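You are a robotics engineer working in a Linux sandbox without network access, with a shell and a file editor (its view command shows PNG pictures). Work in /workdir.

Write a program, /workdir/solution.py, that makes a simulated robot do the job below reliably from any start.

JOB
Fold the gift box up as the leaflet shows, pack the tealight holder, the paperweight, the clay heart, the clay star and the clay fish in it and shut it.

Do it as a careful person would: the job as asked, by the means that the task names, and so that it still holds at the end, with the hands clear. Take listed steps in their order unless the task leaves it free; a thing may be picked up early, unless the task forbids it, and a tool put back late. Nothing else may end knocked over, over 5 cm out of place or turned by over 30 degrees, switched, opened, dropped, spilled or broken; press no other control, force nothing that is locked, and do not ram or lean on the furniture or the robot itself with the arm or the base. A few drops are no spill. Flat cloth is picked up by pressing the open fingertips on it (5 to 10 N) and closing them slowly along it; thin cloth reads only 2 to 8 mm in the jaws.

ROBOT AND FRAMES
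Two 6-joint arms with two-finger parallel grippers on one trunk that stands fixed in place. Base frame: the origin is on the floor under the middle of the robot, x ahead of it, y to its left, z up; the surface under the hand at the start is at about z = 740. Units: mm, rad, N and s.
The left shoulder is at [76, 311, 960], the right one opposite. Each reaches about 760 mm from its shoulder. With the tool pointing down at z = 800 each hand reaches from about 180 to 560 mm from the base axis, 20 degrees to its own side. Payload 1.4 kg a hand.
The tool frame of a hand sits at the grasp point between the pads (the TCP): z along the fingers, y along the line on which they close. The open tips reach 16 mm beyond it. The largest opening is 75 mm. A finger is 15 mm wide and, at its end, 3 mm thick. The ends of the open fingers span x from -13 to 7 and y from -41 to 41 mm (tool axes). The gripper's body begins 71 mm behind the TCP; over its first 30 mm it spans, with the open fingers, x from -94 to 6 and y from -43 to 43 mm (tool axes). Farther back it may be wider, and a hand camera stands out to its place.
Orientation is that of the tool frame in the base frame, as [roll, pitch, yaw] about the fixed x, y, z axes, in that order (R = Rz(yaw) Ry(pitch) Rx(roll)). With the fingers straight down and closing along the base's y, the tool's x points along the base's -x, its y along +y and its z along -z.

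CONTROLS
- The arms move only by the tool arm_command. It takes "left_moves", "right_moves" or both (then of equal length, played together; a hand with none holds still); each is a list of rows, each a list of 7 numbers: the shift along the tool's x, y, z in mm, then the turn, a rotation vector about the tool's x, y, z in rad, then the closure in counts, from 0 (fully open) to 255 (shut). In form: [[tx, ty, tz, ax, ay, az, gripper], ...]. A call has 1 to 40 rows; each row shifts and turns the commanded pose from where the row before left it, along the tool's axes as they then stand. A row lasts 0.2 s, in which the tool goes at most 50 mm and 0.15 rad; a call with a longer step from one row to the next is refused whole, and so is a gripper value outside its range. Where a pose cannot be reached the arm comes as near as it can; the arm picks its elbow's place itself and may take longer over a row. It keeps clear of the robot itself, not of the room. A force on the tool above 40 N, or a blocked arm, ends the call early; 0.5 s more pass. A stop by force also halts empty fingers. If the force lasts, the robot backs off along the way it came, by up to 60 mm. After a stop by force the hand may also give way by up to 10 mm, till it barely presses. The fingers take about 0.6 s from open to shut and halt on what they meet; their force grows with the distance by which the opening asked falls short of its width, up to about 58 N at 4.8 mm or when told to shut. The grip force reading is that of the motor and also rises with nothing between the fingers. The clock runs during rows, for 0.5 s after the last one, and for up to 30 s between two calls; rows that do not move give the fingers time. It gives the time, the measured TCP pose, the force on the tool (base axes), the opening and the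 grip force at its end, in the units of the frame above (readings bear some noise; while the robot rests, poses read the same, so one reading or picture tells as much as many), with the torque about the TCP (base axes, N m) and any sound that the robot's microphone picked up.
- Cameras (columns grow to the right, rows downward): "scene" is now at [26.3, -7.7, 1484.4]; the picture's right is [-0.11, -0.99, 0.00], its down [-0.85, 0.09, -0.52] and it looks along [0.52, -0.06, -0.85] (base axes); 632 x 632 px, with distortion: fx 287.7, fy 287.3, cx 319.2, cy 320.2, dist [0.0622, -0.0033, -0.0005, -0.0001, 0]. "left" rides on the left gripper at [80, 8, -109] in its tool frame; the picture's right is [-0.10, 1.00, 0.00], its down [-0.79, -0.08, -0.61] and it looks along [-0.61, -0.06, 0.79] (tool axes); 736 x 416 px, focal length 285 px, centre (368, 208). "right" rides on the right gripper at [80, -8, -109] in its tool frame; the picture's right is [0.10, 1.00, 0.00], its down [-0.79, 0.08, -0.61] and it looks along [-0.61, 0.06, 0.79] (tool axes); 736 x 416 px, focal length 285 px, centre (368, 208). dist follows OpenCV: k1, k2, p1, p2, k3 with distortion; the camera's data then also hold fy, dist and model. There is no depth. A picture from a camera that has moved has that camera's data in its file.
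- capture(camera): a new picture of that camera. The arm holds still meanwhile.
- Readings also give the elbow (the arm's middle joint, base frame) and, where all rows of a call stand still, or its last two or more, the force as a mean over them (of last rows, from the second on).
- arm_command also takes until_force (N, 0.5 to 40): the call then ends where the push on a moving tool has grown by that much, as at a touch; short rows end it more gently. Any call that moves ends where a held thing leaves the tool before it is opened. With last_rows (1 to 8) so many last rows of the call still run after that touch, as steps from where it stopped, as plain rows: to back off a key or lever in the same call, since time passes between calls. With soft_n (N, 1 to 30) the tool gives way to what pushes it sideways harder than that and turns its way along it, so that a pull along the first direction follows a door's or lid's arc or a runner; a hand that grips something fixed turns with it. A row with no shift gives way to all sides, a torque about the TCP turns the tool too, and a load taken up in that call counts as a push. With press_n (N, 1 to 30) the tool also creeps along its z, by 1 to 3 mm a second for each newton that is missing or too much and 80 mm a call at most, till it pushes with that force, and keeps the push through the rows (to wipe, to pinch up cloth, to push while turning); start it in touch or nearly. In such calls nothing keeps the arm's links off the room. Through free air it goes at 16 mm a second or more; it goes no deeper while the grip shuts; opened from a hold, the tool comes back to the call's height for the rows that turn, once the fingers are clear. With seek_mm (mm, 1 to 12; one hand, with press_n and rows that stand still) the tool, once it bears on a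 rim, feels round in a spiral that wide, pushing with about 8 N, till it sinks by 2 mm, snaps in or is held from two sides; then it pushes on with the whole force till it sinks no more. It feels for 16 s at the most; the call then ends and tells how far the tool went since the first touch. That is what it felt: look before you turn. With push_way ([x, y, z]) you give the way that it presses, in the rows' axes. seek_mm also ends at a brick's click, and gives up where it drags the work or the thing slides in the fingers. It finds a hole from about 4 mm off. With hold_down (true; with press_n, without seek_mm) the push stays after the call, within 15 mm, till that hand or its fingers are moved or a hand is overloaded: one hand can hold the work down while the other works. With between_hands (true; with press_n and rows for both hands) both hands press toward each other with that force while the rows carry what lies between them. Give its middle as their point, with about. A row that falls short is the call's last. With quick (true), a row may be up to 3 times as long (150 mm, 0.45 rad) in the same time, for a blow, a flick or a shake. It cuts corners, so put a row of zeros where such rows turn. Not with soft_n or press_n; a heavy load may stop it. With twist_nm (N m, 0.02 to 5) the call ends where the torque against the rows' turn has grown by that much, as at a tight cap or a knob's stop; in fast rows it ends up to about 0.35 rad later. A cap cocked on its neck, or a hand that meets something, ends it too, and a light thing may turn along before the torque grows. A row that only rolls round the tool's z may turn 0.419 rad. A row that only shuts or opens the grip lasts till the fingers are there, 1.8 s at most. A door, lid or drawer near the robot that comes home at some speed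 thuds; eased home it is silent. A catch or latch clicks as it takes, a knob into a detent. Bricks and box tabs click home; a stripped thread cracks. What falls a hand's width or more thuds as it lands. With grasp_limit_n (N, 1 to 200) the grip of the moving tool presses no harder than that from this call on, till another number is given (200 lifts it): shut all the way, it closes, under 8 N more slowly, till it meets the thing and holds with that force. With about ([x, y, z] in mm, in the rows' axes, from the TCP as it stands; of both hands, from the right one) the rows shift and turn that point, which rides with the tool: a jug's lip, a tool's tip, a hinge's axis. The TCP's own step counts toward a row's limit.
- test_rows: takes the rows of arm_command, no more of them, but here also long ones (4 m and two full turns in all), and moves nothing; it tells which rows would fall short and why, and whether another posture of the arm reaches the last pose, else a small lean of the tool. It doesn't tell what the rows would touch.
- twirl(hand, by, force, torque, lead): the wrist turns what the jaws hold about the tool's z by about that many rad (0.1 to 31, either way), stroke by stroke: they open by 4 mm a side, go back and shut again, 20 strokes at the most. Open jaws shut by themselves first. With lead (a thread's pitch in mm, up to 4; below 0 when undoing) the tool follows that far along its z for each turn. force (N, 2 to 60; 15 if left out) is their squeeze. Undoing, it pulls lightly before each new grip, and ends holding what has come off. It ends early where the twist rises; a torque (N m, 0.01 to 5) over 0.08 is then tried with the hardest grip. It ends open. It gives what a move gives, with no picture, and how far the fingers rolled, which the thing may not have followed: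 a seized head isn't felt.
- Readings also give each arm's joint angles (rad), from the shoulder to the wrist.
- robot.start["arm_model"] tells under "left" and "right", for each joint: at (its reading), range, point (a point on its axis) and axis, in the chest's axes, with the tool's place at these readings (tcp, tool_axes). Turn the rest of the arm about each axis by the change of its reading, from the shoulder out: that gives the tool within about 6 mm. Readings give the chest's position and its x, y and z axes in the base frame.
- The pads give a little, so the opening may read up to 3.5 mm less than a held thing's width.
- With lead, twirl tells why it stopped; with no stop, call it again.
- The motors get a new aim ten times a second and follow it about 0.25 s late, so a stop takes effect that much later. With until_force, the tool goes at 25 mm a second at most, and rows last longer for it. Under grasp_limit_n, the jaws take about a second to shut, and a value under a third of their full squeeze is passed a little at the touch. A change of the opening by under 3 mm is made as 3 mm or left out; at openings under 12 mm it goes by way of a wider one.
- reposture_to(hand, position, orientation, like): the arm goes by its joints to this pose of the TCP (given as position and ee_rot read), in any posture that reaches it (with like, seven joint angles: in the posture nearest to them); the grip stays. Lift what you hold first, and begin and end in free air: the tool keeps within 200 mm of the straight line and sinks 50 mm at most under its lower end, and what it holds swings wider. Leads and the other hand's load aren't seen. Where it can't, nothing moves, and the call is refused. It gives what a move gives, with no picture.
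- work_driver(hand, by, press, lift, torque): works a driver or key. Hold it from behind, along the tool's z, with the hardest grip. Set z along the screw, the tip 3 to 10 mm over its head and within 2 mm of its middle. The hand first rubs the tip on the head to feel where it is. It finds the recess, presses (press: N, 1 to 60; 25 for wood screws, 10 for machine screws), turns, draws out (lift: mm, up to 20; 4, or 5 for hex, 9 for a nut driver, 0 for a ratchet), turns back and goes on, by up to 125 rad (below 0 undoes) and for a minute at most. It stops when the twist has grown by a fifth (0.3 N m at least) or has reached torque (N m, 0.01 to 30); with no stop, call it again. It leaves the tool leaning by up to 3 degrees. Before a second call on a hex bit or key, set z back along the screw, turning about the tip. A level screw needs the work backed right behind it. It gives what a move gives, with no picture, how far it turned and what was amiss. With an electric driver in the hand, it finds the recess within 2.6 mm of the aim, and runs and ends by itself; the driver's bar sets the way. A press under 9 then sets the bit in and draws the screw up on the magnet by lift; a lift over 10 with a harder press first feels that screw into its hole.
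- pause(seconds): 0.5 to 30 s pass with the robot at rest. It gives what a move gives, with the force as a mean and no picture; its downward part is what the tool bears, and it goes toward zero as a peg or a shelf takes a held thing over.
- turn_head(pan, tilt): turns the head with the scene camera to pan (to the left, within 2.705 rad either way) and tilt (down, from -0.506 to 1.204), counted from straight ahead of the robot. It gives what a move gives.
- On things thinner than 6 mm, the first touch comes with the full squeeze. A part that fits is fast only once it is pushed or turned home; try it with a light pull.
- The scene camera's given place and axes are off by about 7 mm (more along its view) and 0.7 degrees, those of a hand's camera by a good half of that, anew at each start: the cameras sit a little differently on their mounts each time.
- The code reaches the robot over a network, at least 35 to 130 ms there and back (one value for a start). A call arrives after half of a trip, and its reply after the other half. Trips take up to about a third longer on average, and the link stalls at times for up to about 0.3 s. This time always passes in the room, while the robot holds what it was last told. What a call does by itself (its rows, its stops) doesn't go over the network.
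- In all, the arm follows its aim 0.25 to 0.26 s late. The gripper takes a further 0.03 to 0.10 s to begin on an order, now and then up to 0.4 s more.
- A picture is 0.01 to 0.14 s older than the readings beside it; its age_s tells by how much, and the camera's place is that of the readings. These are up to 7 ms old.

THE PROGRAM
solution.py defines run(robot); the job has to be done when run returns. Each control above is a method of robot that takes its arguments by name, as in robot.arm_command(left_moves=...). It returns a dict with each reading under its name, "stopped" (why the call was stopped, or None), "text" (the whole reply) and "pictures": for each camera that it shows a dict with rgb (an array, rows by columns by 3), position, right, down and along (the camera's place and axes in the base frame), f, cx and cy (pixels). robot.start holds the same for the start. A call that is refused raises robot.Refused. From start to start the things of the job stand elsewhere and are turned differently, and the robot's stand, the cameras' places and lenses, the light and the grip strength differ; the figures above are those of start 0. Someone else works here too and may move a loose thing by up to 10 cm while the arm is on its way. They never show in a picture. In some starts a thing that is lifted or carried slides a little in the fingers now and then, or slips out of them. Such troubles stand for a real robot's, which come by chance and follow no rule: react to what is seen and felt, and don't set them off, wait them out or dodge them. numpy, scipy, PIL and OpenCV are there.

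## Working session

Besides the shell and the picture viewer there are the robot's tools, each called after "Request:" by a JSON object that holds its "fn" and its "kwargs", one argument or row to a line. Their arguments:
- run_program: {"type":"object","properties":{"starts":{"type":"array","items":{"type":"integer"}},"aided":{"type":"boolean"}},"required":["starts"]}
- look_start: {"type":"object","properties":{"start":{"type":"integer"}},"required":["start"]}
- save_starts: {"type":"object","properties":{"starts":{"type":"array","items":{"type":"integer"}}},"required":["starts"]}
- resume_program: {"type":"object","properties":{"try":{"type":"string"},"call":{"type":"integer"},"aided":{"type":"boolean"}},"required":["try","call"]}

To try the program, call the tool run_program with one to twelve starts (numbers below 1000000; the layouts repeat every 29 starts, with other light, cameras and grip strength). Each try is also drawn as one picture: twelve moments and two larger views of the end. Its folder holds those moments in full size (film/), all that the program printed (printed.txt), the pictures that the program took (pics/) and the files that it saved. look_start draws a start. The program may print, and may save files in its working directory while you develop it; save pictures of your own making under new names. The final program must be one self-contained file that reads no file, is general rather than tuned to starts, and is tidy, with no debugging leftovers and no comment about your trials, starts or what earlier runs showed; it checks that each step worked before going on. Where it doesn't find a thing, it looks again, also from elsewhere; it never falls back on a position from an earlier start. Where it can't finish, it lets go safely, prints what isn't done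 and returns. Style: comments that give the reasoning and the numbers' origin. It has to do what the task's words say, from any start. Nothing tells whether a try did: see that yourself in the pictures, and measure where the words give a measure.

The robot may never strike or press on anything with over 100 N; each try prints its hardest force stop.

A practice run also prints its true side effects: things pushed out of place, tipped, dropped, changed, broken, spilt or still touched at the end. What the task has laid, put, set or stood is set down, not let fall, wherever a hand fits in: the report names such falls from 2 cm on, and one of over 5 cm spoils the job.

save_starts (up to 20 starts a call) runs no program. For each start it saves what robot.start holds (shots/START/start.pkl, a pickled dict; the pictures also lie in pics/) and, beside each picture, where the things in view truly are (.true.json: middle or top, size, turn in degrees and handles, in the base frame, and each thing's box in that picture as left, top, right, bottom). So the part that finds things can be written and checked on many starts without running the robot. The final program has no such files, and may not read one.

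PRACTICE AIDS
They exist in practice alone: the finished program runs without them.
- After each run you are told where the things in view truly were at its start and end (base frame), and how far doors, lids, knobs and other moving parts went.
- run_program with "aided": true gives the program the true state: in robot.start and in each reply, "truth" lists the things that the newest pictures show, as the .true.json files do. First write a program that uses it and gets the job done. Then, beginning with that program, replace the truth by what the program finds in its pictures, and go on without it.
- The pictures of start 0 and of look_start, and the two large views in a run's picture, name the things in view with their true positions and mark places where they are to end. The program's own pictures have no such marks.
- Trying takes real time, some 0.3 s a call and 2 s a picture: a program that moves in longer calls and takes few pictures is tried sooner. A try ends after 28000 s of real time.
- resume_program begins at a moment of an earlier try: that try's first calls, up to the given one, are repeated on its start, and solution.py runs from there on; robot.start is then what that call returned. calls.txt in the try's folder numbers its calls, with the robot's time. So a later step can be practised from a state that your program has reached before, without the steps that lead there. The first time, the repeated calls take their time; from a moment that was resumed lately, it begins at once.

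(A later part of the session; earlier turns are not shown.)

```bash
cd /workdir && wc dev/*.py && ls runs | tail -5
```

```text
   62   178  3304 dev/base.py
  345  2106 17271 dev/core.py
   15    45   724 dev/e10.py
   11    21   532 dev/e11.py
    8    19   487 dev/e12.py
   21    42  1394 dev/e13.py
    9    12   505 dev/e14.py
   10    24   644 dev/e15.py
   24    56  1682 dev/e16.py
   15    24   927 dev/e17.py
   10    22   686 dev/e18.py
   13    37   967 dev/e19.py
   21    50  1101 dev/e2.py
   18    31  1501 dev/e20.py
   25    73  1355 dev/e3.py
   17    46   874 dev/e4.py
   22    42  1187 dev/e5.py
   17    26  1190 dev/e6.py
   21    36  1232 dev/e7.py
   27    66  1601 dev/e8.py
   17    27  1014 dev/e9.py
    6    20   483 dev/film.py
  167  1233  9756 dev/fold.py
  106   881  5999 dev/front.py
   40   329  2069 dev/front2.py
   91   566  4970 dev/job0.py
   47   352  2428 dev/lid.py
   15    49   802 dev/mont.py
  264  1908 14276 dev/see.py
   59   451  3516 dev/util.py
   76   150  4838 dev/vis.py
 1599  8922 89315 total
051_start18
052_start18
053_start18
054_start18
055_start18
```

```bash
cd /workdir && cat dev/core.py
```

```text
import re
from collections import namedtuple

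import cv2
import numpy as np
from scipy.ndimage import maximum_filter1d
from scipy.optimize import least_squares
from scipy.spatial.distance import cdist
from scipy.spatial.transform import Rotation

TABLE = 740.0
HANDS = ("left", "right")
inv = np.linalg.inv


class Trouble(Exception):
    """A step did not work, and trying again did not help."""


# ---------------------------------------------------------------- geometry

def turn(vector):
    return Rotation.from_rotvec(np.asarray(vector, float)).as_matrix()


def turn_of(matrix):
    return Rotation.from_matrix(matrix[:3, :3]).as_rotvec()


def about(axis, degrees):
    return turn(np.radians(degrees) * np.eye(3)["xyz".index(axis)])


def frame(axes=np.eye(3), origin=(0, 0, 0)):
    pose = np.eye(4)
    pose[:3, :3] = axes
    pose[:3, 3] = origin
    return pose


def small(x):
    return frame(turn(x[3:6]), x[:3])


def carry(pose, points):
    return np.asarray(points, float) @ pose[:3, :3].T + pose[:3, 3]


def unit(vector):
    vector = np.asarray(vector, float)
    return vector / np.linalg.norm(vector, axis=-1, keepdims=True)


def on_table(x, y, yaw):
    return frame(turn([0, 0, yaw]), [x, y, TABLE])


def yaw_of(pose):
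    return np.arctan2(pose[1, 0], pose[0, 0])


def between(a, b, share):
    return frame(a[:3, :3] @ turn(share * turn_of(a[:3, :3].T @ b[:3, :3])),
                 a[:3, 3] + share * (b[:3, 3] - a[:3, 3]))


def stance(facing, lean_x=0.0, lean_y=0.0):
    """Tool axes with the fingers down and the tool's x toward the azimuth `facing`;
    the wrist then leans toward +x and +y by the given degrees."""
    return about("y", lean_x) @ about("x", -lean_y) @ about("z", facing) @ np.diag([1.0, -1.0, -1.0])


# -------------------------------------------------------------------- arms

# The fingertip as the hand cameras show it (tool axes): 11 mm wide, 2.7 mm thick.
TIP_FRONT, TIP_BACK, TIP_Z, TIP_THICK = 6.5, -4.8, 14.8, 2.7
OPEN = 75.0


def hand_balls(opening):
    """Balls (x, y, z, radius; tool axes) that cover a hand, measured in the other hand's pictures."""
    finger = np.array([(1, 1.5, 9, 6), (-3, 3, -4, 10), (-9, 6, -22, 16), (-10, 14, -44, 18), (-38, 14, -47, 17),
                       (-8, 16, -62, 18), (-41, 16, -62, 18), (-74, 16, -62, 18)]) + [0, opening / 2, 0, 0]
    body = [(x, y, -76, 21) for x in (-76, -44, -12) for y in (-25, 25)] \
        + [(-44, 0, z, 34) for z in (-105, -135, -165, -195)] \
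        + [(x, 0, -122, 9) for x in (5, 25, 45, 65)] + [(87, 0, -121, 23)]
    return np.vstack([finger, finger * [1, -1, 1, 1], body])


def apart(a, b):
    """The least distance between two sets of balls."""
    return (cdist(a[:, :3], b[:, :3]) - a[:, 3:] - b[:, 3]).min(initial=999)


# One row's aim: the tool's true pose, the opening, and the push (N, and N mm about the TCP).
Aim = namedtuple("Aim", "pose opening push")


class Arm:
    """One arm: the maker's kinematics, and corrections fitted to the hand camera's pictures."""

    JOINTS = [0, 1, 3, 4, 5, 6]      # the third reading belongs to no joint
    # Expected size of each correction: joint zeros, base shift and turn, camera
    # shift and turn, sag per N m of gravity, and play.
    SPREAD = np.r_[.02, .015, .015, .06, .04, .05, [12] * 3, [.012] * 3, [3] * 3, [.005] * 3,
                   .0001, .0006, .0006, .0015, .0015, .0001, [.001] * 6]
    STIFFNESS = np.array([80, 80, 80, 10, 10, 10.])      # N m a rad, from pressing on the table
    LEAD = 112                       # mm; an aim much farther ahead counts as a blocked arm
    USUAL = np.r_[[0] * 18, 0, .0004, .0004, .0036, .0022, 0, 0, 0, 0, .002, .002, 0]

    def __init__(self, start, name):
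        self.name = name
        self.side = 1 if name == "left" else -1
        model = start["arm_model"][name]
        chest = frame(np.array(start["chest axes"]).T, start["chest position"])
        self.at, self.limits, points, axes = (np.array(model[key], float)[self.JOINTS]
                                              for key in ("at", "range", "point", "axis"))
        self.points, self.axes = carry(chest, points), unit(axes) @ chest[:3, :3].T
        self.tool = chest @ frame(turn(turn_of(np.array(model["tool_axes"]).T)), model["tcp"])
        s = self.side
        self.given_mount = frame(turn(turn_of(np.array([[-.0975 * s, -.787, -.6092],
                                                        [.9952, -.0771 * s, -.0596 * s],
                                                        [0, -.6121, .7907]]))), [80.15, 7.8 * s, -109.3])
        self.fix = self.USUAL.copy()
        self.push = np.zeros(6)
        self.read(start)
        self.command = self.reading
        self.aim = self.pose
        self.aim_joints = self.joints
        self.opening = self.gap

    def read(self, reply):
        self.joints = np.array(reply[self.name + "_joint angles"], float)[self.JOINTS]
        self.reading = frame(Rotation.from_euler("xyz", reply[self.name + "_ee_rot"]).as_matrix(),
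                             reply[self.name + "_position"])
        self.gap = reply[self.name + "_finger_gap"]
        self.force = np.array(reply[self.name + "_ft_force"], float)
        self.squeeze = reply[self.name + "_finger_force"]

    def chain(self, joints):
        """The tool's pose by the maker's model, with each joint's place and axis."""
        pose, points, axes = np.eye(4), [], []
        for point, axis, r in zip(self.points, self.axes, turn(self.axes * (joints - self.at)[:, None])):
            points.append(pose[:3, :3] @ point + pose[:3, 3])
            axes.append(pose[:3, :3] @ axis)
            pose = pose @ frame(r, point - r @ point)
        return pose @ self.tool, np.array(points), np.array(axes)

    def gravity(self, joints, push=np.zeros(6)):
        """The load on each joint (N m): gravity, from rough link masses, less the tool's push."""
        tool, p, axes = self.chain(joints)
        centres = np.array([p[0], (p[1] + p[2]) / 2, (p[2] + p[3]) / 2, p[4], p[5], (p[5] + tool[:3, 3]) / 2])
        weights = np.triu(np.tile(9.81e-3 * np.array([0, 1.4, 1.0, .45, .4, .7]), (6, 1)))
        levers = weights @ centres - weights.sum(1)[:, None] * p
        return levers[:, 0] * axes[:, 1] - levers[:, 1] * axes[:, 0] \
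            - (np.cross(axes, tool[:3, 3] - p) @ push[:3] + axes @ push[3:]) / 1000

    def bend(self, joints, fix, torque=None):
        torque = self.gravity(joints) if torque is None else torque
        return fix[:6] + fix[18:24] * torque + fix[24:30] * np.tanh(torque / .1)

    def seat(self, fix):
        return frame(origin=self.points[0]) @ small(fix[6:12]) @ frame(origin=-self.points[0])

    def true_pose(self, joints, fix=None, torque=None):
        fix = self.fix if fix is None else fix
        return self.seat(fix) @ self.chain(joints + self.bend(joints, fix, torque))[0]

    @property
    def pose(self):
        """Where the tool truly is. The pose reading is finer than the joint readings."""
        return self.true_pose(self.joints, torque=self.gravity(self.joints, self.push)) \
            @ inv(self.chain(self.joints)[0]) @ self.reading

    @property
    def mount(self):
        return self.given_mount @ small(self.fix[12:18])

    def solve(self, goal, seed=None, push=np.zeros(6)):
        """Joint readings at which the tool truly is at goal, and by how many mm they miss it."""
        joints = np.array([0, .8, 1.3, .8, 1.57, 0]) if seed is None else seed.copy()
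        goal = inv(self.seat(self.fix)) @ goal
        for step in range(50):
            if step < 3 or step % 4 == 0:
                bend = self.bend(joints, self.fix, self.gravity(joints, push))
            tool, points, axes = self.chain(joints + bend)
            miss = np.r_[goal[:3, 3] - tool[:3, 3], 200 * turn_of(goal[:3, :3] @ tool[:3, :3].T)]
            if np.linalg.norm(miss) < .03:
                break
            slope = np.vstack([np.cross(axes, tool[:3, 3] - points).T, 200 * axes.T])
            change = np.linalg.solve(slope.T @ slope + 10 * np.eye(6), slope.T @ miss)
            joints = np.clip(joints + change * min(1, .4 / np.abs(change).max()), *self.limits.T)
        return joints, np.linalg.norm(miss)

    def wind_up(self, joints, push):
        """How far the joints' aims must lead for the soft arm to give that push."""
        tool, points, axes = self.chain(joints)
        torque = np.cross(axes, tool[:3, 3] - points) @ push[:3] + axes @ push[3:]
        lead = torque / 1000 / self.STIFFNESS
        return lead * min(1, self.LEAD / (np.linalg.norm(lead @ np.cross(axes, tool[:3, 3] - points)) + 1e-9))

    def give(self):
        """How many mm the fingertips give way for each newton (3 x 3)."""
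        tool, points, axes = self.chain(self.joints)
        levers = np.cross(axes, carry(tool, [0, 0, TIP_Z]) - points)
        return levers.T @ (levers / (1000 * self.STIFFNESS[:, None]))

    def balls(self, joints, opening):
        """Balls that cover the hand, the wrist and the forearm."""
        tool, p, _ = self.chain(joints + self.bend(joints, self.fix))
        hand = hand_balls(opening)
        arm = [p[2] + s * (p[3] - p[2]) for s in np.linspace(0, 1, 7)] + [p[4], (p[3] + p[4]) / 2]
        centres = carry(self.seat(self.fix), np.vstack([carry(tool, hand[:, :3]), arm]))
        return np.c_[centres, np.r_[hand[:, 3], [50] * 9]]

    def room(self, goal, seed=None):
        """How many rad the joints keep from their limits and from a stretched elbow at goal."""
        joints, miss = self.solve(goal, seed)
        if miss > .5:
            return -miss / 200
        return min((joints - self.limits[:, 0]).min(), (self.limits[:, 1] - joints).min(), joints[2] - .3)


def closure(opening):
    return float(np.clip(255 * (1 - opening / OPEN), 0, 255))


class Rig:
    """Moves the hands through true poses and keeps the readings."""

    def __init__(self, robot):
        self.robot = robot
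        self.arms = {name: Arm(robot.start, name) for name in HANDS}
        self.left, self.right = self.arms["left"], self.arms["right"]
        self.reply = robot.start
        self.log = []  # DEV

    def take(self, reply):
        self.reply = reply
        for arm in self.arms.values():
            arm.read(reply)
        odd = [l for l in reply["text"].split("\n") if not l.startswith(("time", "left_", "right_", "chest", "head", "left joints", "right joints", "stops so", "stopped in"))]  # DEV
        if odd or reply["stopped"]: print("  !!", reply["time"], reply["stopped"], odd)  # DEV

    def play(self, tracks, carrying=False, **options):
        """Runs lists of Aims, one list an arm and one Aim a row. Returns whether all rows ran."""
        length = max(len(track) for track in tracks.values())
        first = 0
        while first < length:
            moves = {}
            for arm, track in tracks.items():
                rows = moves[arm.name + "_moves"] = []
                for index in range(first, min(first + 40, length)):
                    arm.aim, arm.opening, arm.push = track[min(index, len(track) - 1)]
                    arm.aim_joints, miss = arm.solve(arm.aim, arm.aim_joints, arm.push)
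                    if miss > 1: print("  !! miss", arm.name, round(miss, 1), arm.aim_joints.round(2))  # DEV
                    step = inv(arm.command) @ arm.chain(arm.aim_joints + arm.wind_up(arm.aim_joints, arm.push))[0]
                    shift, spin = step[:3, 3], turn_of(step)
                    share = min(1, 49 / (np.linalg.norm(shift) + 1e-9), .148 / (np.linalg.norm(spin) + 1e-9))
                    row = share * np.r_[shift, spin]
                    rows.append([*map(float, row), closure(arm.opening)])
                    near = apart(*[a.balls(a.aim_joints, a.opening) for a in self.arms.values()]); self.nearest = min(near, getattr(self, "nearest", 999))  # DEV
                    arm.command = arm.command @ small(row)
            self.take(self.robot.arm_command(**moves, **options))
            stopped = self.reply["stopped"] or ""
            if not stopped and "out of reach" not in self.reply["text"]:
                first += 40
                continue
            self.fails = getattr(self, "fails", 0) + 1  # DEV
            if self.fails > 4: save(self); raise Trouble("DEV abort")  # DEV
            # The robot's own aims have left ours: after a stop, those of both hands are where the hands are.
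            wanted = {arm: Aim(arm.aim, arm.opening, arm.push) for arm in self.arms.values()}
            for arm in self.arms.values() if stopped else tracks:
                arm.command, arm.aim, arm.aim_joints, arm.push = arm.reading, arm.pose, arm.joints, np.zeros(6)
            if carrying or "left the tool" not in stopped:
                return False
            # Card that yields between the jaws counts as a lost load, so the pushes are built up again.
            first += int(re.search(r"row (\d+)", stopped).group(1))
            wanted.update({arm: track[min(first, len(track)) - 1] for arm, track in tracks.items()})
            if not self.play({arm: self.track(arm, aim, 9) for arm, aim in wanted.items()}, **options):
                return False
        return True

    @staticmethod
    def track(arm, goals, step=25.0, opening=None):
        """Rows of at most `step` mm from the arm's aim through goals (poses or Aims)."""
        rows, last = [], Aim(arm.aim, arm.opening, arm.push)
        for goal in goals if isinstance(goals, list) else [goals]:
            goal = goal if isinstance(goal, Aim) else Aim(goal, None, np.zeros(6))
            if goal.opening is None:
                goal = goal._replace(opening=last.opening if opening is None else opening)
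            way = inv(last.pose) @ goal.pose
            count = int(np.ceil(max(.5, np.linalg.norm(way[:3, 3]) / step, np.linalg.norm(goal.push[:3] - last.push[:3]) / (step / 3),
                                    np.linalg.norm(turn_of(way)) / min(.13, step / 100))))
            rows += [Aim(between(last.pose, goal.pose, s), goal.opening, last.push + s * (goal.push - last.push))
                     for s in np.arange(1, count + 1) / count]
            last = goal
        return rows

    def move(self, arm, goals, step=25.0, opening=None, **options):
        return self.play({arm: self.track(arm, goals, step, opening)}, **options)

    def follow(self, arm, aims, most=14, tolerance=3.0, step=10, **options):
        """Goes through pushing Aims; where the hand lags, the push is raised (to `most` N).
        Returns by how many mm the hand lags at the last one."""
        extra = 0
        for aim in aims:
            force, way = np.linalg.norm(aim.push[:3]), unit(aim.push[:3])
            for _ in range(4):
                extra = np.clip(extra, -force, most - force)
                self.move(arm, aim._replace(push=aim.push * (1 + extra / force)), step, **options)
                lag = (aim.pose[:3, 3] - arm.pose[:3, 3]) @ way
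                if getattr(self, "loud", 0): print("   f", carry(inv(self.box), aim.pose[:3, 3]), "miss", (aim.pose[:3, 3] - arm.pose[:3, 3]) @ self.box[:3, :3], "F", round(force + extra, 1), "gap", arm.gap, arm.squeeze, {k: v for k, v in ang(self).items() if k in self.loud}, th_of(self).get("gift box", {}).get("centre"))  # DEV
                spent = force + extra > most - .1
                if abs(lag) > tolerance:
                    extra += np.clip(.3 * lag, -2.5, 2.5)
                if lag < tolerance or spent:
                    break
        return lag

    def steer(self, arm, aims, step=8, most=7.0, tolerance=3.0, **options):
        """Goes through pushing Aims. The card never resists quite as foreseen, so what the fingertips
        miss is made up by a further push of at most `most` N. Returns the last miss in mm."""
        extra = np.zeros(3)
        for aim in aims:
            for _ in range(3):
                lever = aim.pose[:3, 2] * TIP_Z
                if not self.move(arm, aim._replace(push=aim.push + np.r_[extra, np.cross(lever, extra)]), step, **options):
                    return np.inf
                miss = carry(aim.pose, [0, 0, TIP_Z]) - carry(arm.pose, [0, 0, TIP_Z])
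                if getattr(self, "loud", 0): print("   s", carry(inv(self.box) @ aim.pose, [0, 0, TIP_Z]), "miss", miss @ self.box[:3, :3], "F", (aim.push[:3] + extra) @ self.box[:3, :3], arm.gap, arm.squeeze, " ".join(f"{k}={ang(self).get(k)}" for k in self.loud), th_of(self).get("gift box", {}).get("centre", "") if "box" in self.loud else "")  # DEV
                spent = np.linalg.norm(extra) > most - .1
                extra = extra + .8 * np.linalg.solve(arm.give() + 1.0 * np.eye(3), miss)
                extra *= min(1, most / (np.linalg.norm(extra) + 1e-9))
                if np.linalg.norm(miss) < 2 * tolerance or spent:
                    break
        return np.linalg.norm(miss)

    def grip(self, arm, opening, **options):
        return self.play({arm: [Aim(arm.aim, opening, arm.push)]}, **options)

    def picture(self, camera, tag=""):
        reply = self.robot.capture(camera=camera)
        self.log.append((camera, tag, dict(reply, state={a.name: (a.joints, a.reading, a.gap, a.pose) for a in self.arms.values()})))  # DEV
        return reply["pictures"][camera]
```

```bash
cd /workdir && cat dev/see.py dev/job0.py
```

```text
# ------------------------------------------------------------------ the box

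# Box frame: origin under the middle of the floor, y toward the double front wall,
# x toward the far side. All sizes are measured on the flat blank.
CARD = 2.7
SIDE_X, SIDE_EDGE, EAR_Y, EAR_END = 96.5, 147.6, 83.3, 142.5
WALL_Y, TOP_Y, INNER_Y, INNER_EDGE = 86.7, 137.7, 144.5, 192.8
LID_END, FLAP_EDGE, WING_X, WING_EDGE = -300.8, -344.2, 92.3, 135.1

HALF_OUTLINE = [
    [(0, INNER_EDGE), (38, INNER_EDGE)], [(40, 195.8), (69, 195.8)], [(71, INNER_EDGE), (91, INNER_EDGE), (93.8, 145)],
    [(99, EAR_END), (135.6, EAR_END), (145.7, 122.4), (145.7, 84)], [(SIDE_EDGE, 83), (SIDE_EDGE, -83)],
    [(145.7, -84), (145.7, -122.4), (135.6, -EAR_END), (104, -EAR_END)],
    [(109.9, -152), (124, -170), (WING_EDGE, -191.6), (WING_EDGE, -278), (92.7, -294.9)],
    [(87.3, -302), (75.7, FLAP_EDGE), (0, FLAP_EDGE)], [(36, 77.1), (73, 77.1), (73, 81.5), (36, 81.5), (36, 77.1)]]


def blank_outline():
    """Points every 4 mm along the flat blank's outline and slots, with their outward normals."""
    points, normals = [], []
    for line in HALF_OUTLINE:
        for a, b in zip(np.array(line[:-1], float), np.array(line[1:], float)):
            length = np.linalg.norm(b - a)
            along, count = (b - a) / length, int((length - 3) // 4)
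            for i in range(count):
                x, y = a + along * (2 + (i + .5) / count * (length - 4))
                points += [(x, y, CARD), (-x, y, CARD)]
                normals += [(-along[1], along[0], 0), (along[1], along[0], 0)]
    return np.array(points), np.array(normals)


OUTLINE, OUTWARD = blank_outline()

# A panel: what it hangs on, the middle of its crease, the way it extends when flat, and its corners.
Panel = namedtuple("Panel", "parent hinge out corners")


def panel_table():
    def strip(parent, y, half, end, end_half):
        return Panel(parent, (0, y), (0, np.sign(y)), [(-half, y), (half, y), (end_half, end), (-end_half, end)])

    panels = {"front": strip("floor", WALL_Y, 96, TOP_Y, 96), "top": strip("front", TOP_Y, 96, INNER_Y, 94),
              "inner": strip("top", INNER_Y, 93.8, INNER_EDGE, 91), "back": strip("floor", -WALL_Y, 96, -TOP_Y, 96),
              "lid": strip("back", -TOP_Y, WING_X, LID_END, WING_X), "flap": strip("lid", LID_END, 87.3, FLAP_EDGE, 75.7)}
    for name, sx in (("far", 1), ("near", -1)):
        panels[name + " side"] = Panel("floor", (sx * SIDE_X, 0), (sx, 0), np.array(
            [(SIDE_X, -EAR_Y), (SIDE_EDGE, -EAR_Y), (SIDE_EDGE, EAR_Y), (SIDE_X, EAR_Y)]) * [sx, 1])
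        panels[name + " wing"] = Panel("lid", (sx * WING_X, -235), (sx, 0), np.array(
            [(WING_X, -142), (109.9, -152), (124, -170), (WING_EDGE, -191.6), (WING_EDGE, -278), (WING_X, -295)]) * [sx, 1])
        for end, sy in (("front", 1), ("back", -1)):
            panels[f"{name} {end} ear"] = Panel(name + " side", (sx * 122, sy * EAR_Y), (0, sy), np.array(
                [(99, EAR_Y), (145.7, EAR_Y), (145.7, 122.4), (135.6, EAR_END), (99, EAR_END)]) * [sx, sy])
    panels["floor"] = Panel(None, (0, 0), (0, 0), [(-SIDE_X, -WALL_Y), (SIDE_X, -WALL_Y), (SIDE_X, WALL_Y), (-SIDE_X, WALL_Y)])
    return {name: Panel(parent, np.r_[hinge, CARD / 2], np.r_[out, 0.], np.c_[corners, np.full(len(corners), CARD / 2)])
            for name, (parent, hinge, out, corners) in panels.items()}


PANELS = panel_table()
UP = np.array([0, 0, 1.0])


def panel_pose(name, angles):
    """What the folds (degrees, by panel) do to a panel's points, in the box frame."""
    parent, hinge, out, _ = PANELS[name]
    if parent is None:
        return np.eye(4)
    axes = turn(np.radians(angles[name]) * np.cross(out, UP))
    return panel_pose(parent, angles) @ frame(axes, hinge - axes @ hinge)


def raised_balls(angles):
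    """Balls along the rims of the panels that stand off the table."""
    balls = [np.zeros((0, 3))]
    for name, panel in PANELS.items():
        corners = carry(panel_pose(name, angles), panel.corners)
        balls += [np.linspace(a, b, int(np.linalg.norm(b - a) / 12) + 2) for a, b in zip(corners, np.roll(corners, 1, 0))]
    balls = np.vstack(balls)
    balls = balls[balls[:, 2] > 8]
    return np.c_[balls, np.full(len(balls), 2)]


# ----------------------------------------------------------------- pictures

class View:
    """A picture, its lens, and the pose of its camera (columns: right, down, along)."""

    def __init__(self, picture, camera=None):
        self.picture = picture
        axes = np.column_stack([picture[key] for key in ("right", "down", "along")])
        self.camera = frame(turn(turn_of(axes)), picture["position"]) if camera is None else camera
        self.rgb = cv2.GaussianBlur(picture["rgb"].astype(np.float32), (0, 0), .7)
        red, blue = self.rgb[..., 0], self.rgb[..., 2]
        # Brown card is warm and the blue table cold, whatever the light.
        self.warmth = (red - blue) / (red + blue + 60)
        self.brown = red - .6 * blue

    def pixels(self, points, camera=None):
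        camera, lens = self.camera if camera is None else camera, self.picture
        d = (points - camera[:3, 3]) @ camera[:3, :3]
        depth = np.maximum(d[..., 2], 1)
        x, y = d[..., 0] / depth, d[..., 1] / depth
        if "dist" in lens:
            k1, k2, p1, p2, k3 = lens["dist"]
            r = np.minimum(x * x + y * y, 4)
            grow = 1 + r * (k1 + r * (k2 + r * k3))
            x, y = (x * grow + 2 * p1 * x * y + p2 * (r + 2 * x * x),
                    y * grow + 2 * p2 * x * y + p1 * (r + 2 * y * y))
        return np.stack([lens["f"] * x + lens["cx"], lens.get("fy", lens["f"]) * y + lens["cy"]], -1) - .5

    def normals(self, points, along, outward, camera=None):
        """Pixels of edge points and the edges' outward normals in the picture."""
        at = self.pixels(points, camera)
        tangent = self.pixels(points + along, camera) - at
        normal = unit(np.c_[tangent[:, 1], -tangent[:, 0]] + 1e-9)
        return at, normal * np.where(np.sum(normal * (self.pixels(points + outward, camera) - at), 1) < 0, -1, 1)[:, None]


def sample(image, pixels):
    """The image at these pixels (rows by columns by 2); NaN outside it."""
    pixels = np.clip(pixels, -9, 9999).astype(np.float32)
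    return cv2.remap(image, pixels[..., 0], pixels[..., 1], cv2.INTER_LINEAR, borderValue=(np.nan,) * 3)


def peak(values, index):
    """The fraction of a step by which each row's true peak lies beside index."""
    rows = np.arange(len(index))
    a, b, c = values[rows, index - 1], values[rows, index], values[rows, index + 1]
    return np.clip(.5 * (a - c) / np.minimum(a - 2 * b + c, -1e-6), -1, 1)


def outline_edges(view, camera, reach):
    """Where card meets table within reach (pixels) of the outline, for a camera pose in the box frame."""
    at, normal = view.normals(OUTLINE, np.cross([0, 0, 1], OUTWARD), OUTWARD, camera)
    steps = np.arange(-reach - 3, reach + 3.1, .5)
    line = at[:, None] + normal[:, None] * steps[:, None]
    warmth, brown = sample(view.warmth, line), sample(view.brown, line)
    inside, outside = warmth[:, :-12], np.minimum(warmth[:, 12:], warmth[:, 9:-3])
    slope, steps = np.nan_to_num(brown[:, 4:-8] - brown[:, 8:-4]), steps[6:-6]
    score = slope * (inside > .03) * (outside < 0) * (inside - outside > .13) * (1 - .3 * np.abs(steps) / reach)
    best = np.clip(score.argmax(1), 1, len(steps) - 2)
    return at + normal * (steps[best] + .5 * peak(slope, best))[:, None], normal, score.max(1) > 6


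def fit_outline(view, camera, reaches):
    """The camera's pose in the box frame from the flat blank's outline.
    Returns it with its 6 x 6 weight, the number of edge points that agree and their scatter."""
    scale = np.array([30, 30, 30, .1, .1, .1])
    for reach in reaches:
        edges, normal, found = outline_edges(view, camera, reach)
        if found.sum() < 30:
            return camera, None, 0, 9.0
        fit = least_squares(lambda x: np.r_[np.sum((view.pixels(OUTLINE[found], camera @ small(x)) - edges[found])
                                                   * normal[found], 1), x / scale],
                            np.zeros(6), loss="cauchy", f_scale=max(.5, reach / 6), x_scale=scale, max_nfev=15)
        camera = camera @ small(fit.x)
    good = fit.fun[:-6][np.abs(fit.fun[:-6]) < 1.2]
    return camera, fit.jac.T @ fit.jac, len(good), float(np.sqrt(np.mean(good ** 2))) if len(good) else 9.0


def search_outline(view, camera, degrees):
    """The camera's pose in the box frame when it may be turned by that many degrees from the one given."""
    inside, outside = (np.nan_to_num(cv2.GaussianBlur(m.astype(np.float32), (0, 0), 3))
                       for m in (view.warmth > .06, view.warmth < -.06))
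    grid = np.radians(np.arange(-degrees, degrees + .1, 1.5))
    tries = [camera @ frame(turn([a, b, c])) for a in grid for b in grid for c in grid[::2]]
    a, b = (np.array([view.pixels(OUTLINE[::3] + d * OUTWARD[::3], c) for c in tries]) for d in (-7, 7))
    score = np.nan_to_num(sample(inside, a) * sample(outside, b)).sum(1)
    fits = [fit_outline(view, tries[i], (20, 12, 6, 3, 3)) for i in np.argsort(-score)[:12:3]]
    return max(fits, key=lambda fit: fit[2] / (fit[3] + .15))


def table_map(view, image, xs, ys, z=TABLE):
    """The image laid onto the level z: rows along xs, columns along ys."""
    x, y = np.meshgrid(xs, ys, indexing="ij")
    return sample(image, view.pixels(np.stack([x, y, np.full_like(x, z)], -1)))


def find_blank(view):
    """The flat blank's pose by the scene camera's given pose, and that camera's true pose beside it."""
    cell = 4.0
    xs, ys = np.arange(-200, 1200, cell), np.arange(-800, 900, cell)
    warmth = np.nan_to_num(table_map(view, view.warmth, xs, ys))
    level = np.clip(warmth / .08, -1, 1).astype(np.float32)
    best, half = (-np.inf,), 100
    for yaw in np.radians(np.arange(-180, 180, 3)):
        pattern = np.zeros((2 * half + 1,) * 2, np.float32)
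        for offset, value in ((-20, 1), (-7, 1), (7, -1), (20, -1)):
            cells = np.round((OUTLINE + offset * OUTWARD) @ turn([0, 0, yaw]).T / cell).astype(int) + half
            np.add.at(pattern, (cells[:, 0], cells[:, 1]), value)
        _, score, _, (column, row) = cv2.minMaxLoc(cv2.matchTemplate(level, pattern, cv2.TM_CCORR))
        best = max(best, (score, xs[row + half], ys[column + half], yaw))
    camera, _, count, scatter = fit_outline(view, inv(on_table(*best[1:])) @ view.camera, (8, 5, 3, 3))
    if count < 200 or scatter > .5:
        return None
    seen = view.camera @ inv(camera)
    box = on_table(seen[0, 3], seen[1, 3], yaw_of(seen))
    return box, box @ camera


def finger_outline(gap):
    """Points and directions along both fingertips' outlines, as a hand camera sees them."""
    corners = np.array([(TIP_FRONT, 6.0, -3.5), (TIP_FRONT, TIP_THICK, TIP_Z), (TIP_FRONT, 0, TIP_Z),
                        (TIP_BACK, 0, TIP_Z + .2), (-27.7, 0, -13.4)]) + [0, gap / 2, 0]
    shares = (np.linspace(.05, .9, 14), np.linspace(.3, .7, 5), np.linspace(.2, .8, 6), np.linspace(.1, .8, 12))
    points = np.vstack([a + np.outer(s, b - a) for a, b, s in zip(corners, corners[1:], shares)])
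    along = np.vstack([np.tile(unit(b - a), (len(s), 1)) for a, b, s in zip(corners, corners[1:], shares)])
    return np.vstack([points, points * [1, -1, 1]]), np.vstack([along, along * [-1, 1, -1]])


def finger_edges(views, mount, gap):
    """The fingertips' outlines. They stand still in a hand's pictures, so the median shows them best."""
    grey = np.log(np.median([view.picture["rgb"].mean(2) for view in views], 0) + 10).astype(np.float32)
    points, along = finger_outline(gap)
    at = views[0].pixels(points, mount)
    tangent = views[0].pixels(points + along, mount) - at
    normal = unit(np.c_[-tangent[:, 1], tangent[:, 0]])
    shifts = np.stack(np.meshgrid(*[np.arange(-24, 25.)] * 2), -1).reshape(-1, 1, 2)
    steps = np.arange(-3.5, 3.6, .25)
    for finger in np.split(np.arange(len(points)), 2):
        here, out = at[finger], 1.5 * normal[finger]
        contrast = np.minimum(sample(grey, here + shifts + out) - sample(grey, here + shifts - out), .7)
        here = here + shifts[np.nan_to_num(contrast).sum(1).argmax()]
        light = np.exp(sample(grey, here[:, None] + normal[finger][:, None] * steps[:, None]))
        rise = light[:, 4:] - light[:, :-4]
        weight = np.maximum(rise - .5 * rise.max(1, keepdims=True), 0) + 1e-9
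        at[finger] = here + normal[finger] * (weight @ steps[2:-2] / weight.sum(1))[:, None]
    return points, at, normal


class Sighting:
    """One true pose of a hand camera, with the readings at that moment."""

    def __init__(self, arm, camera, weight):
        self.joints, self.torque = arm.joints, arm.gravity(arm.joints)
        self.rounding = inv(arm.chain(arm.joints)[0]) @ arm.reading
        self.camera = camera
        # Edge points err by 0.5 px as they share their errors; the joints' play adds 0.4 mm and 0.1 degrees.
        spread = inv(weight) * .5 ** 2 + np.diag(np.square([.4] * 3 + [.0018] * 3))
        self.whiten = inv(np.linalg.cholesky(spread))

    def miss(self, arm, fix):
        way = inv(self.camera) @ arm.true_pose(self.joints, fix, self.torque) @ self.rounding \
            @ arm.given_mount @ small(fix[12:18])
        return self.whiten @ np.r_[way[:3, 3], turn_of(way)]


def fit_arm(arm, sightings, view=None, fingers=None):
    """Fits the arm's corrections; returns each sighting's miss in standard deviations."""
    def misses(x):
        fix = arm.USUAL + x * arm.SPREAD
        parts = [s.miss(arm, fix) for s in sightings]
        if fingers is not None:
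            points, edges, normal = fingers
            parts.append(np.sum((view.pixels(points, arm.given_mount @ small(fix[12:18])) - edges) * normal, 1) / .8)
        # Soft bounds keep one bad picture from spoiling the fit.
        r = np.concatenate(parts)
        return np.r_[r / (1 + (r / 4) ** 2) ** .25, x]

    fit = least_squares(misses, (arm.fix - arm.USUAL) / arm.SPREAD, max_nfev=20, ftol=1e-4)
    arm.fix = arm.USUAL + fit.x * arm.SPREAD
    arm.aim = arm.true_pose(arm.aim_joints)
    return np.array([np.sqrt(np.mean(s.miss(arm, arm.fix) ** 2)) for s in sightings])


class Job(Rig):
    def __init__(self, robot):
        super().__init__(robot)
        self.box = on_table(0, 0, 0)
        self.angles = dict.fromkeys(PANELS, 0.0)

    def card_balls(self):
        balls = raised_balls(self.angles)
        return np.c_[carry(self.box, balls[:, :3]), balls[:, 3]]

    def route(self, arm, goal, opening):
        """Rows to a pose by way of the joints, which never meet a limit so. The shoulder lifts the hand
        over the things on the table (20 mm high) and over the card that stands."""
        first, last, card = arm.aim_joints, arm.solve(goal)[0], self.card_balls()
        path = np.linspace(first, last, int(np.abs(last - first).max() / .1) + 2)

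        def lifted(joints, lift):
            return np.clip(joints + [0, -lift, 0, lift, 0, 0], *(arm.limits + [.03, -.03]).T)

        def clear(joints):
            balls = arm.balls(joints, max(opening, arm.opening))
            return (balls[:, 2] - balls[:, 3]).min() > TABLE + 35 and apart(balls, card) > 18

        lifts = maximum_filter1d([next((lift for lift in np.arange(0, .7, .035) if clear(lifted(joints, lift))), .7)
                                  for joints in path], 5)
        poses = [arm.true_pose(lifted(joints, lift)) for joints, lift in zip(path, lifts)]
        still = np.zeros(6)
        return self.track(arm, [Aim(poses[0], arm.opening, still)] + [Aim(pose, opening, still) for pose in poses[1:] + [goal]], 35)

    def travel(self, arm, goal):
        """Takes a hand through free air to an Aim."""
        return self.play({arm: self.route(arm, goal.pose, goal.opening)})

    def park(self, *arms):
        """Takes hands up and out to the sides, clear of the box and of the scene camera's view."""
        self.play({arm: self.route(arm, frame(stance(180 + 30 * arm.side), [290, 500 * arm.side, TABLE + 200]), arm.opening)
                   for arm in arms})

    def survey(self):
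        self.park(self.left, self.right)
        for pan, tilt in ((0, 1.0), (0, .85), (.25, 1.0), (-.25, 1.0)):
            self.take(self.robot.turn_head(pan=pan, tilt=tilt))
            found = find_blank(View(self.picture("scene")))
            if found:
                self.box, self.scene_camera = found
                return
        raise Trouble("the flat blank is not in sight")

    def viewpoints(self, arm):
        """Poses over the blank that differ as much as they can in the joints, in the order of a short tour."""
        s, poses, joints = arm.side, [], []
        for facing in np.arange(180 - 120, 180 + 121, 30):
            for lean_x, lean_y in ((0, 0), (-25, 0), (0, 30 * s), (-20, 25 * s), (10, 15 * s), (-10, -15 * s)):
                for target, height in (((-30, 60 * s - 40), 110), ((30, 130 * s - 70), 90), ((20, -30), 140)):
                    axes = self.box[:3, :3] @ stance(facing, lean_x, lean_y)
                    # The target lies a little beyond the fingertips in the picture.
                    sight, camera = axes @ [-.42, 0, .91], axes @ arm.given_mount[:3, 3]
                    spot = carry(self.box, [*target, 0])
                    pose = frame(axes, spot + sight * (height + camera[2]) / sight[2] - camera)
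                    if sight[2] < -.6 and pose[0, 3] > 250 and carry(pose, [-94, 0, -70])[0] < self.box[0, 3] + 150 \
                            and arm.room(pose) > .2:
                        poses.append(pose)
                        joints.append(arm.solve(pose)[0])
        joints = np.array(joints) * [2, 2, 1.5, 1.5, 2, .8]
        chosen = [int(np.linalg.norm(joints - joints.mean(0), axis=1).argmin())]
        while len(chosen) < 10:
            chosen.append(int(np.linalg.norm(joints[:, None] - joints[chosen], axis=2).min(1).argmax()))
        tour = [chosen.pop(0)]
        while chosen:
            tour.append(chosen.pop(int(np.linalg.norm(joints[chosen] - joints[tour[-1]], axis=1).argmin())))
        return [poses[i] for i in tour]

    def calibrate(self, arm):
        """The readings are off by degrees, but the blank's outline tells the hand camera's true pose."""
        sightings, views = [], []
        self.grip(arm, OPEN)
        for pose in self.viewpoints(arm):
            self.travel(arm, Aim(pose, OPEN, None))
            view = View(self.picture(arm.name))
            guess = inv(self.box) @ arm.pose @ arm.mount
            camera, weight, count, scatter = search_outline(view, guess, 9 if len(sightings) < 1 else 4.5)
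            print(arm.name, count, round(scatter, 2), (camera[:3, 3] - guess[:3, 3]).round(1))  # DEV
            views.append(view)
            if count >= 70 and scatter < .35:
                sightings.append(Sighting(arm, self.box @ camera, weight))
                fit_arm(arm, sightings)
        misses = fit_arm(arm, sightings, views[0], finger_edges(views, arm.given_mount, OPEN))
        print(misses.round(1), np.degrees(arm.fix[:6]).round(1), arm.fix[6:9].round(1), arm.fix[12:15].round(1))  # DEV
        self.park(arm)
```

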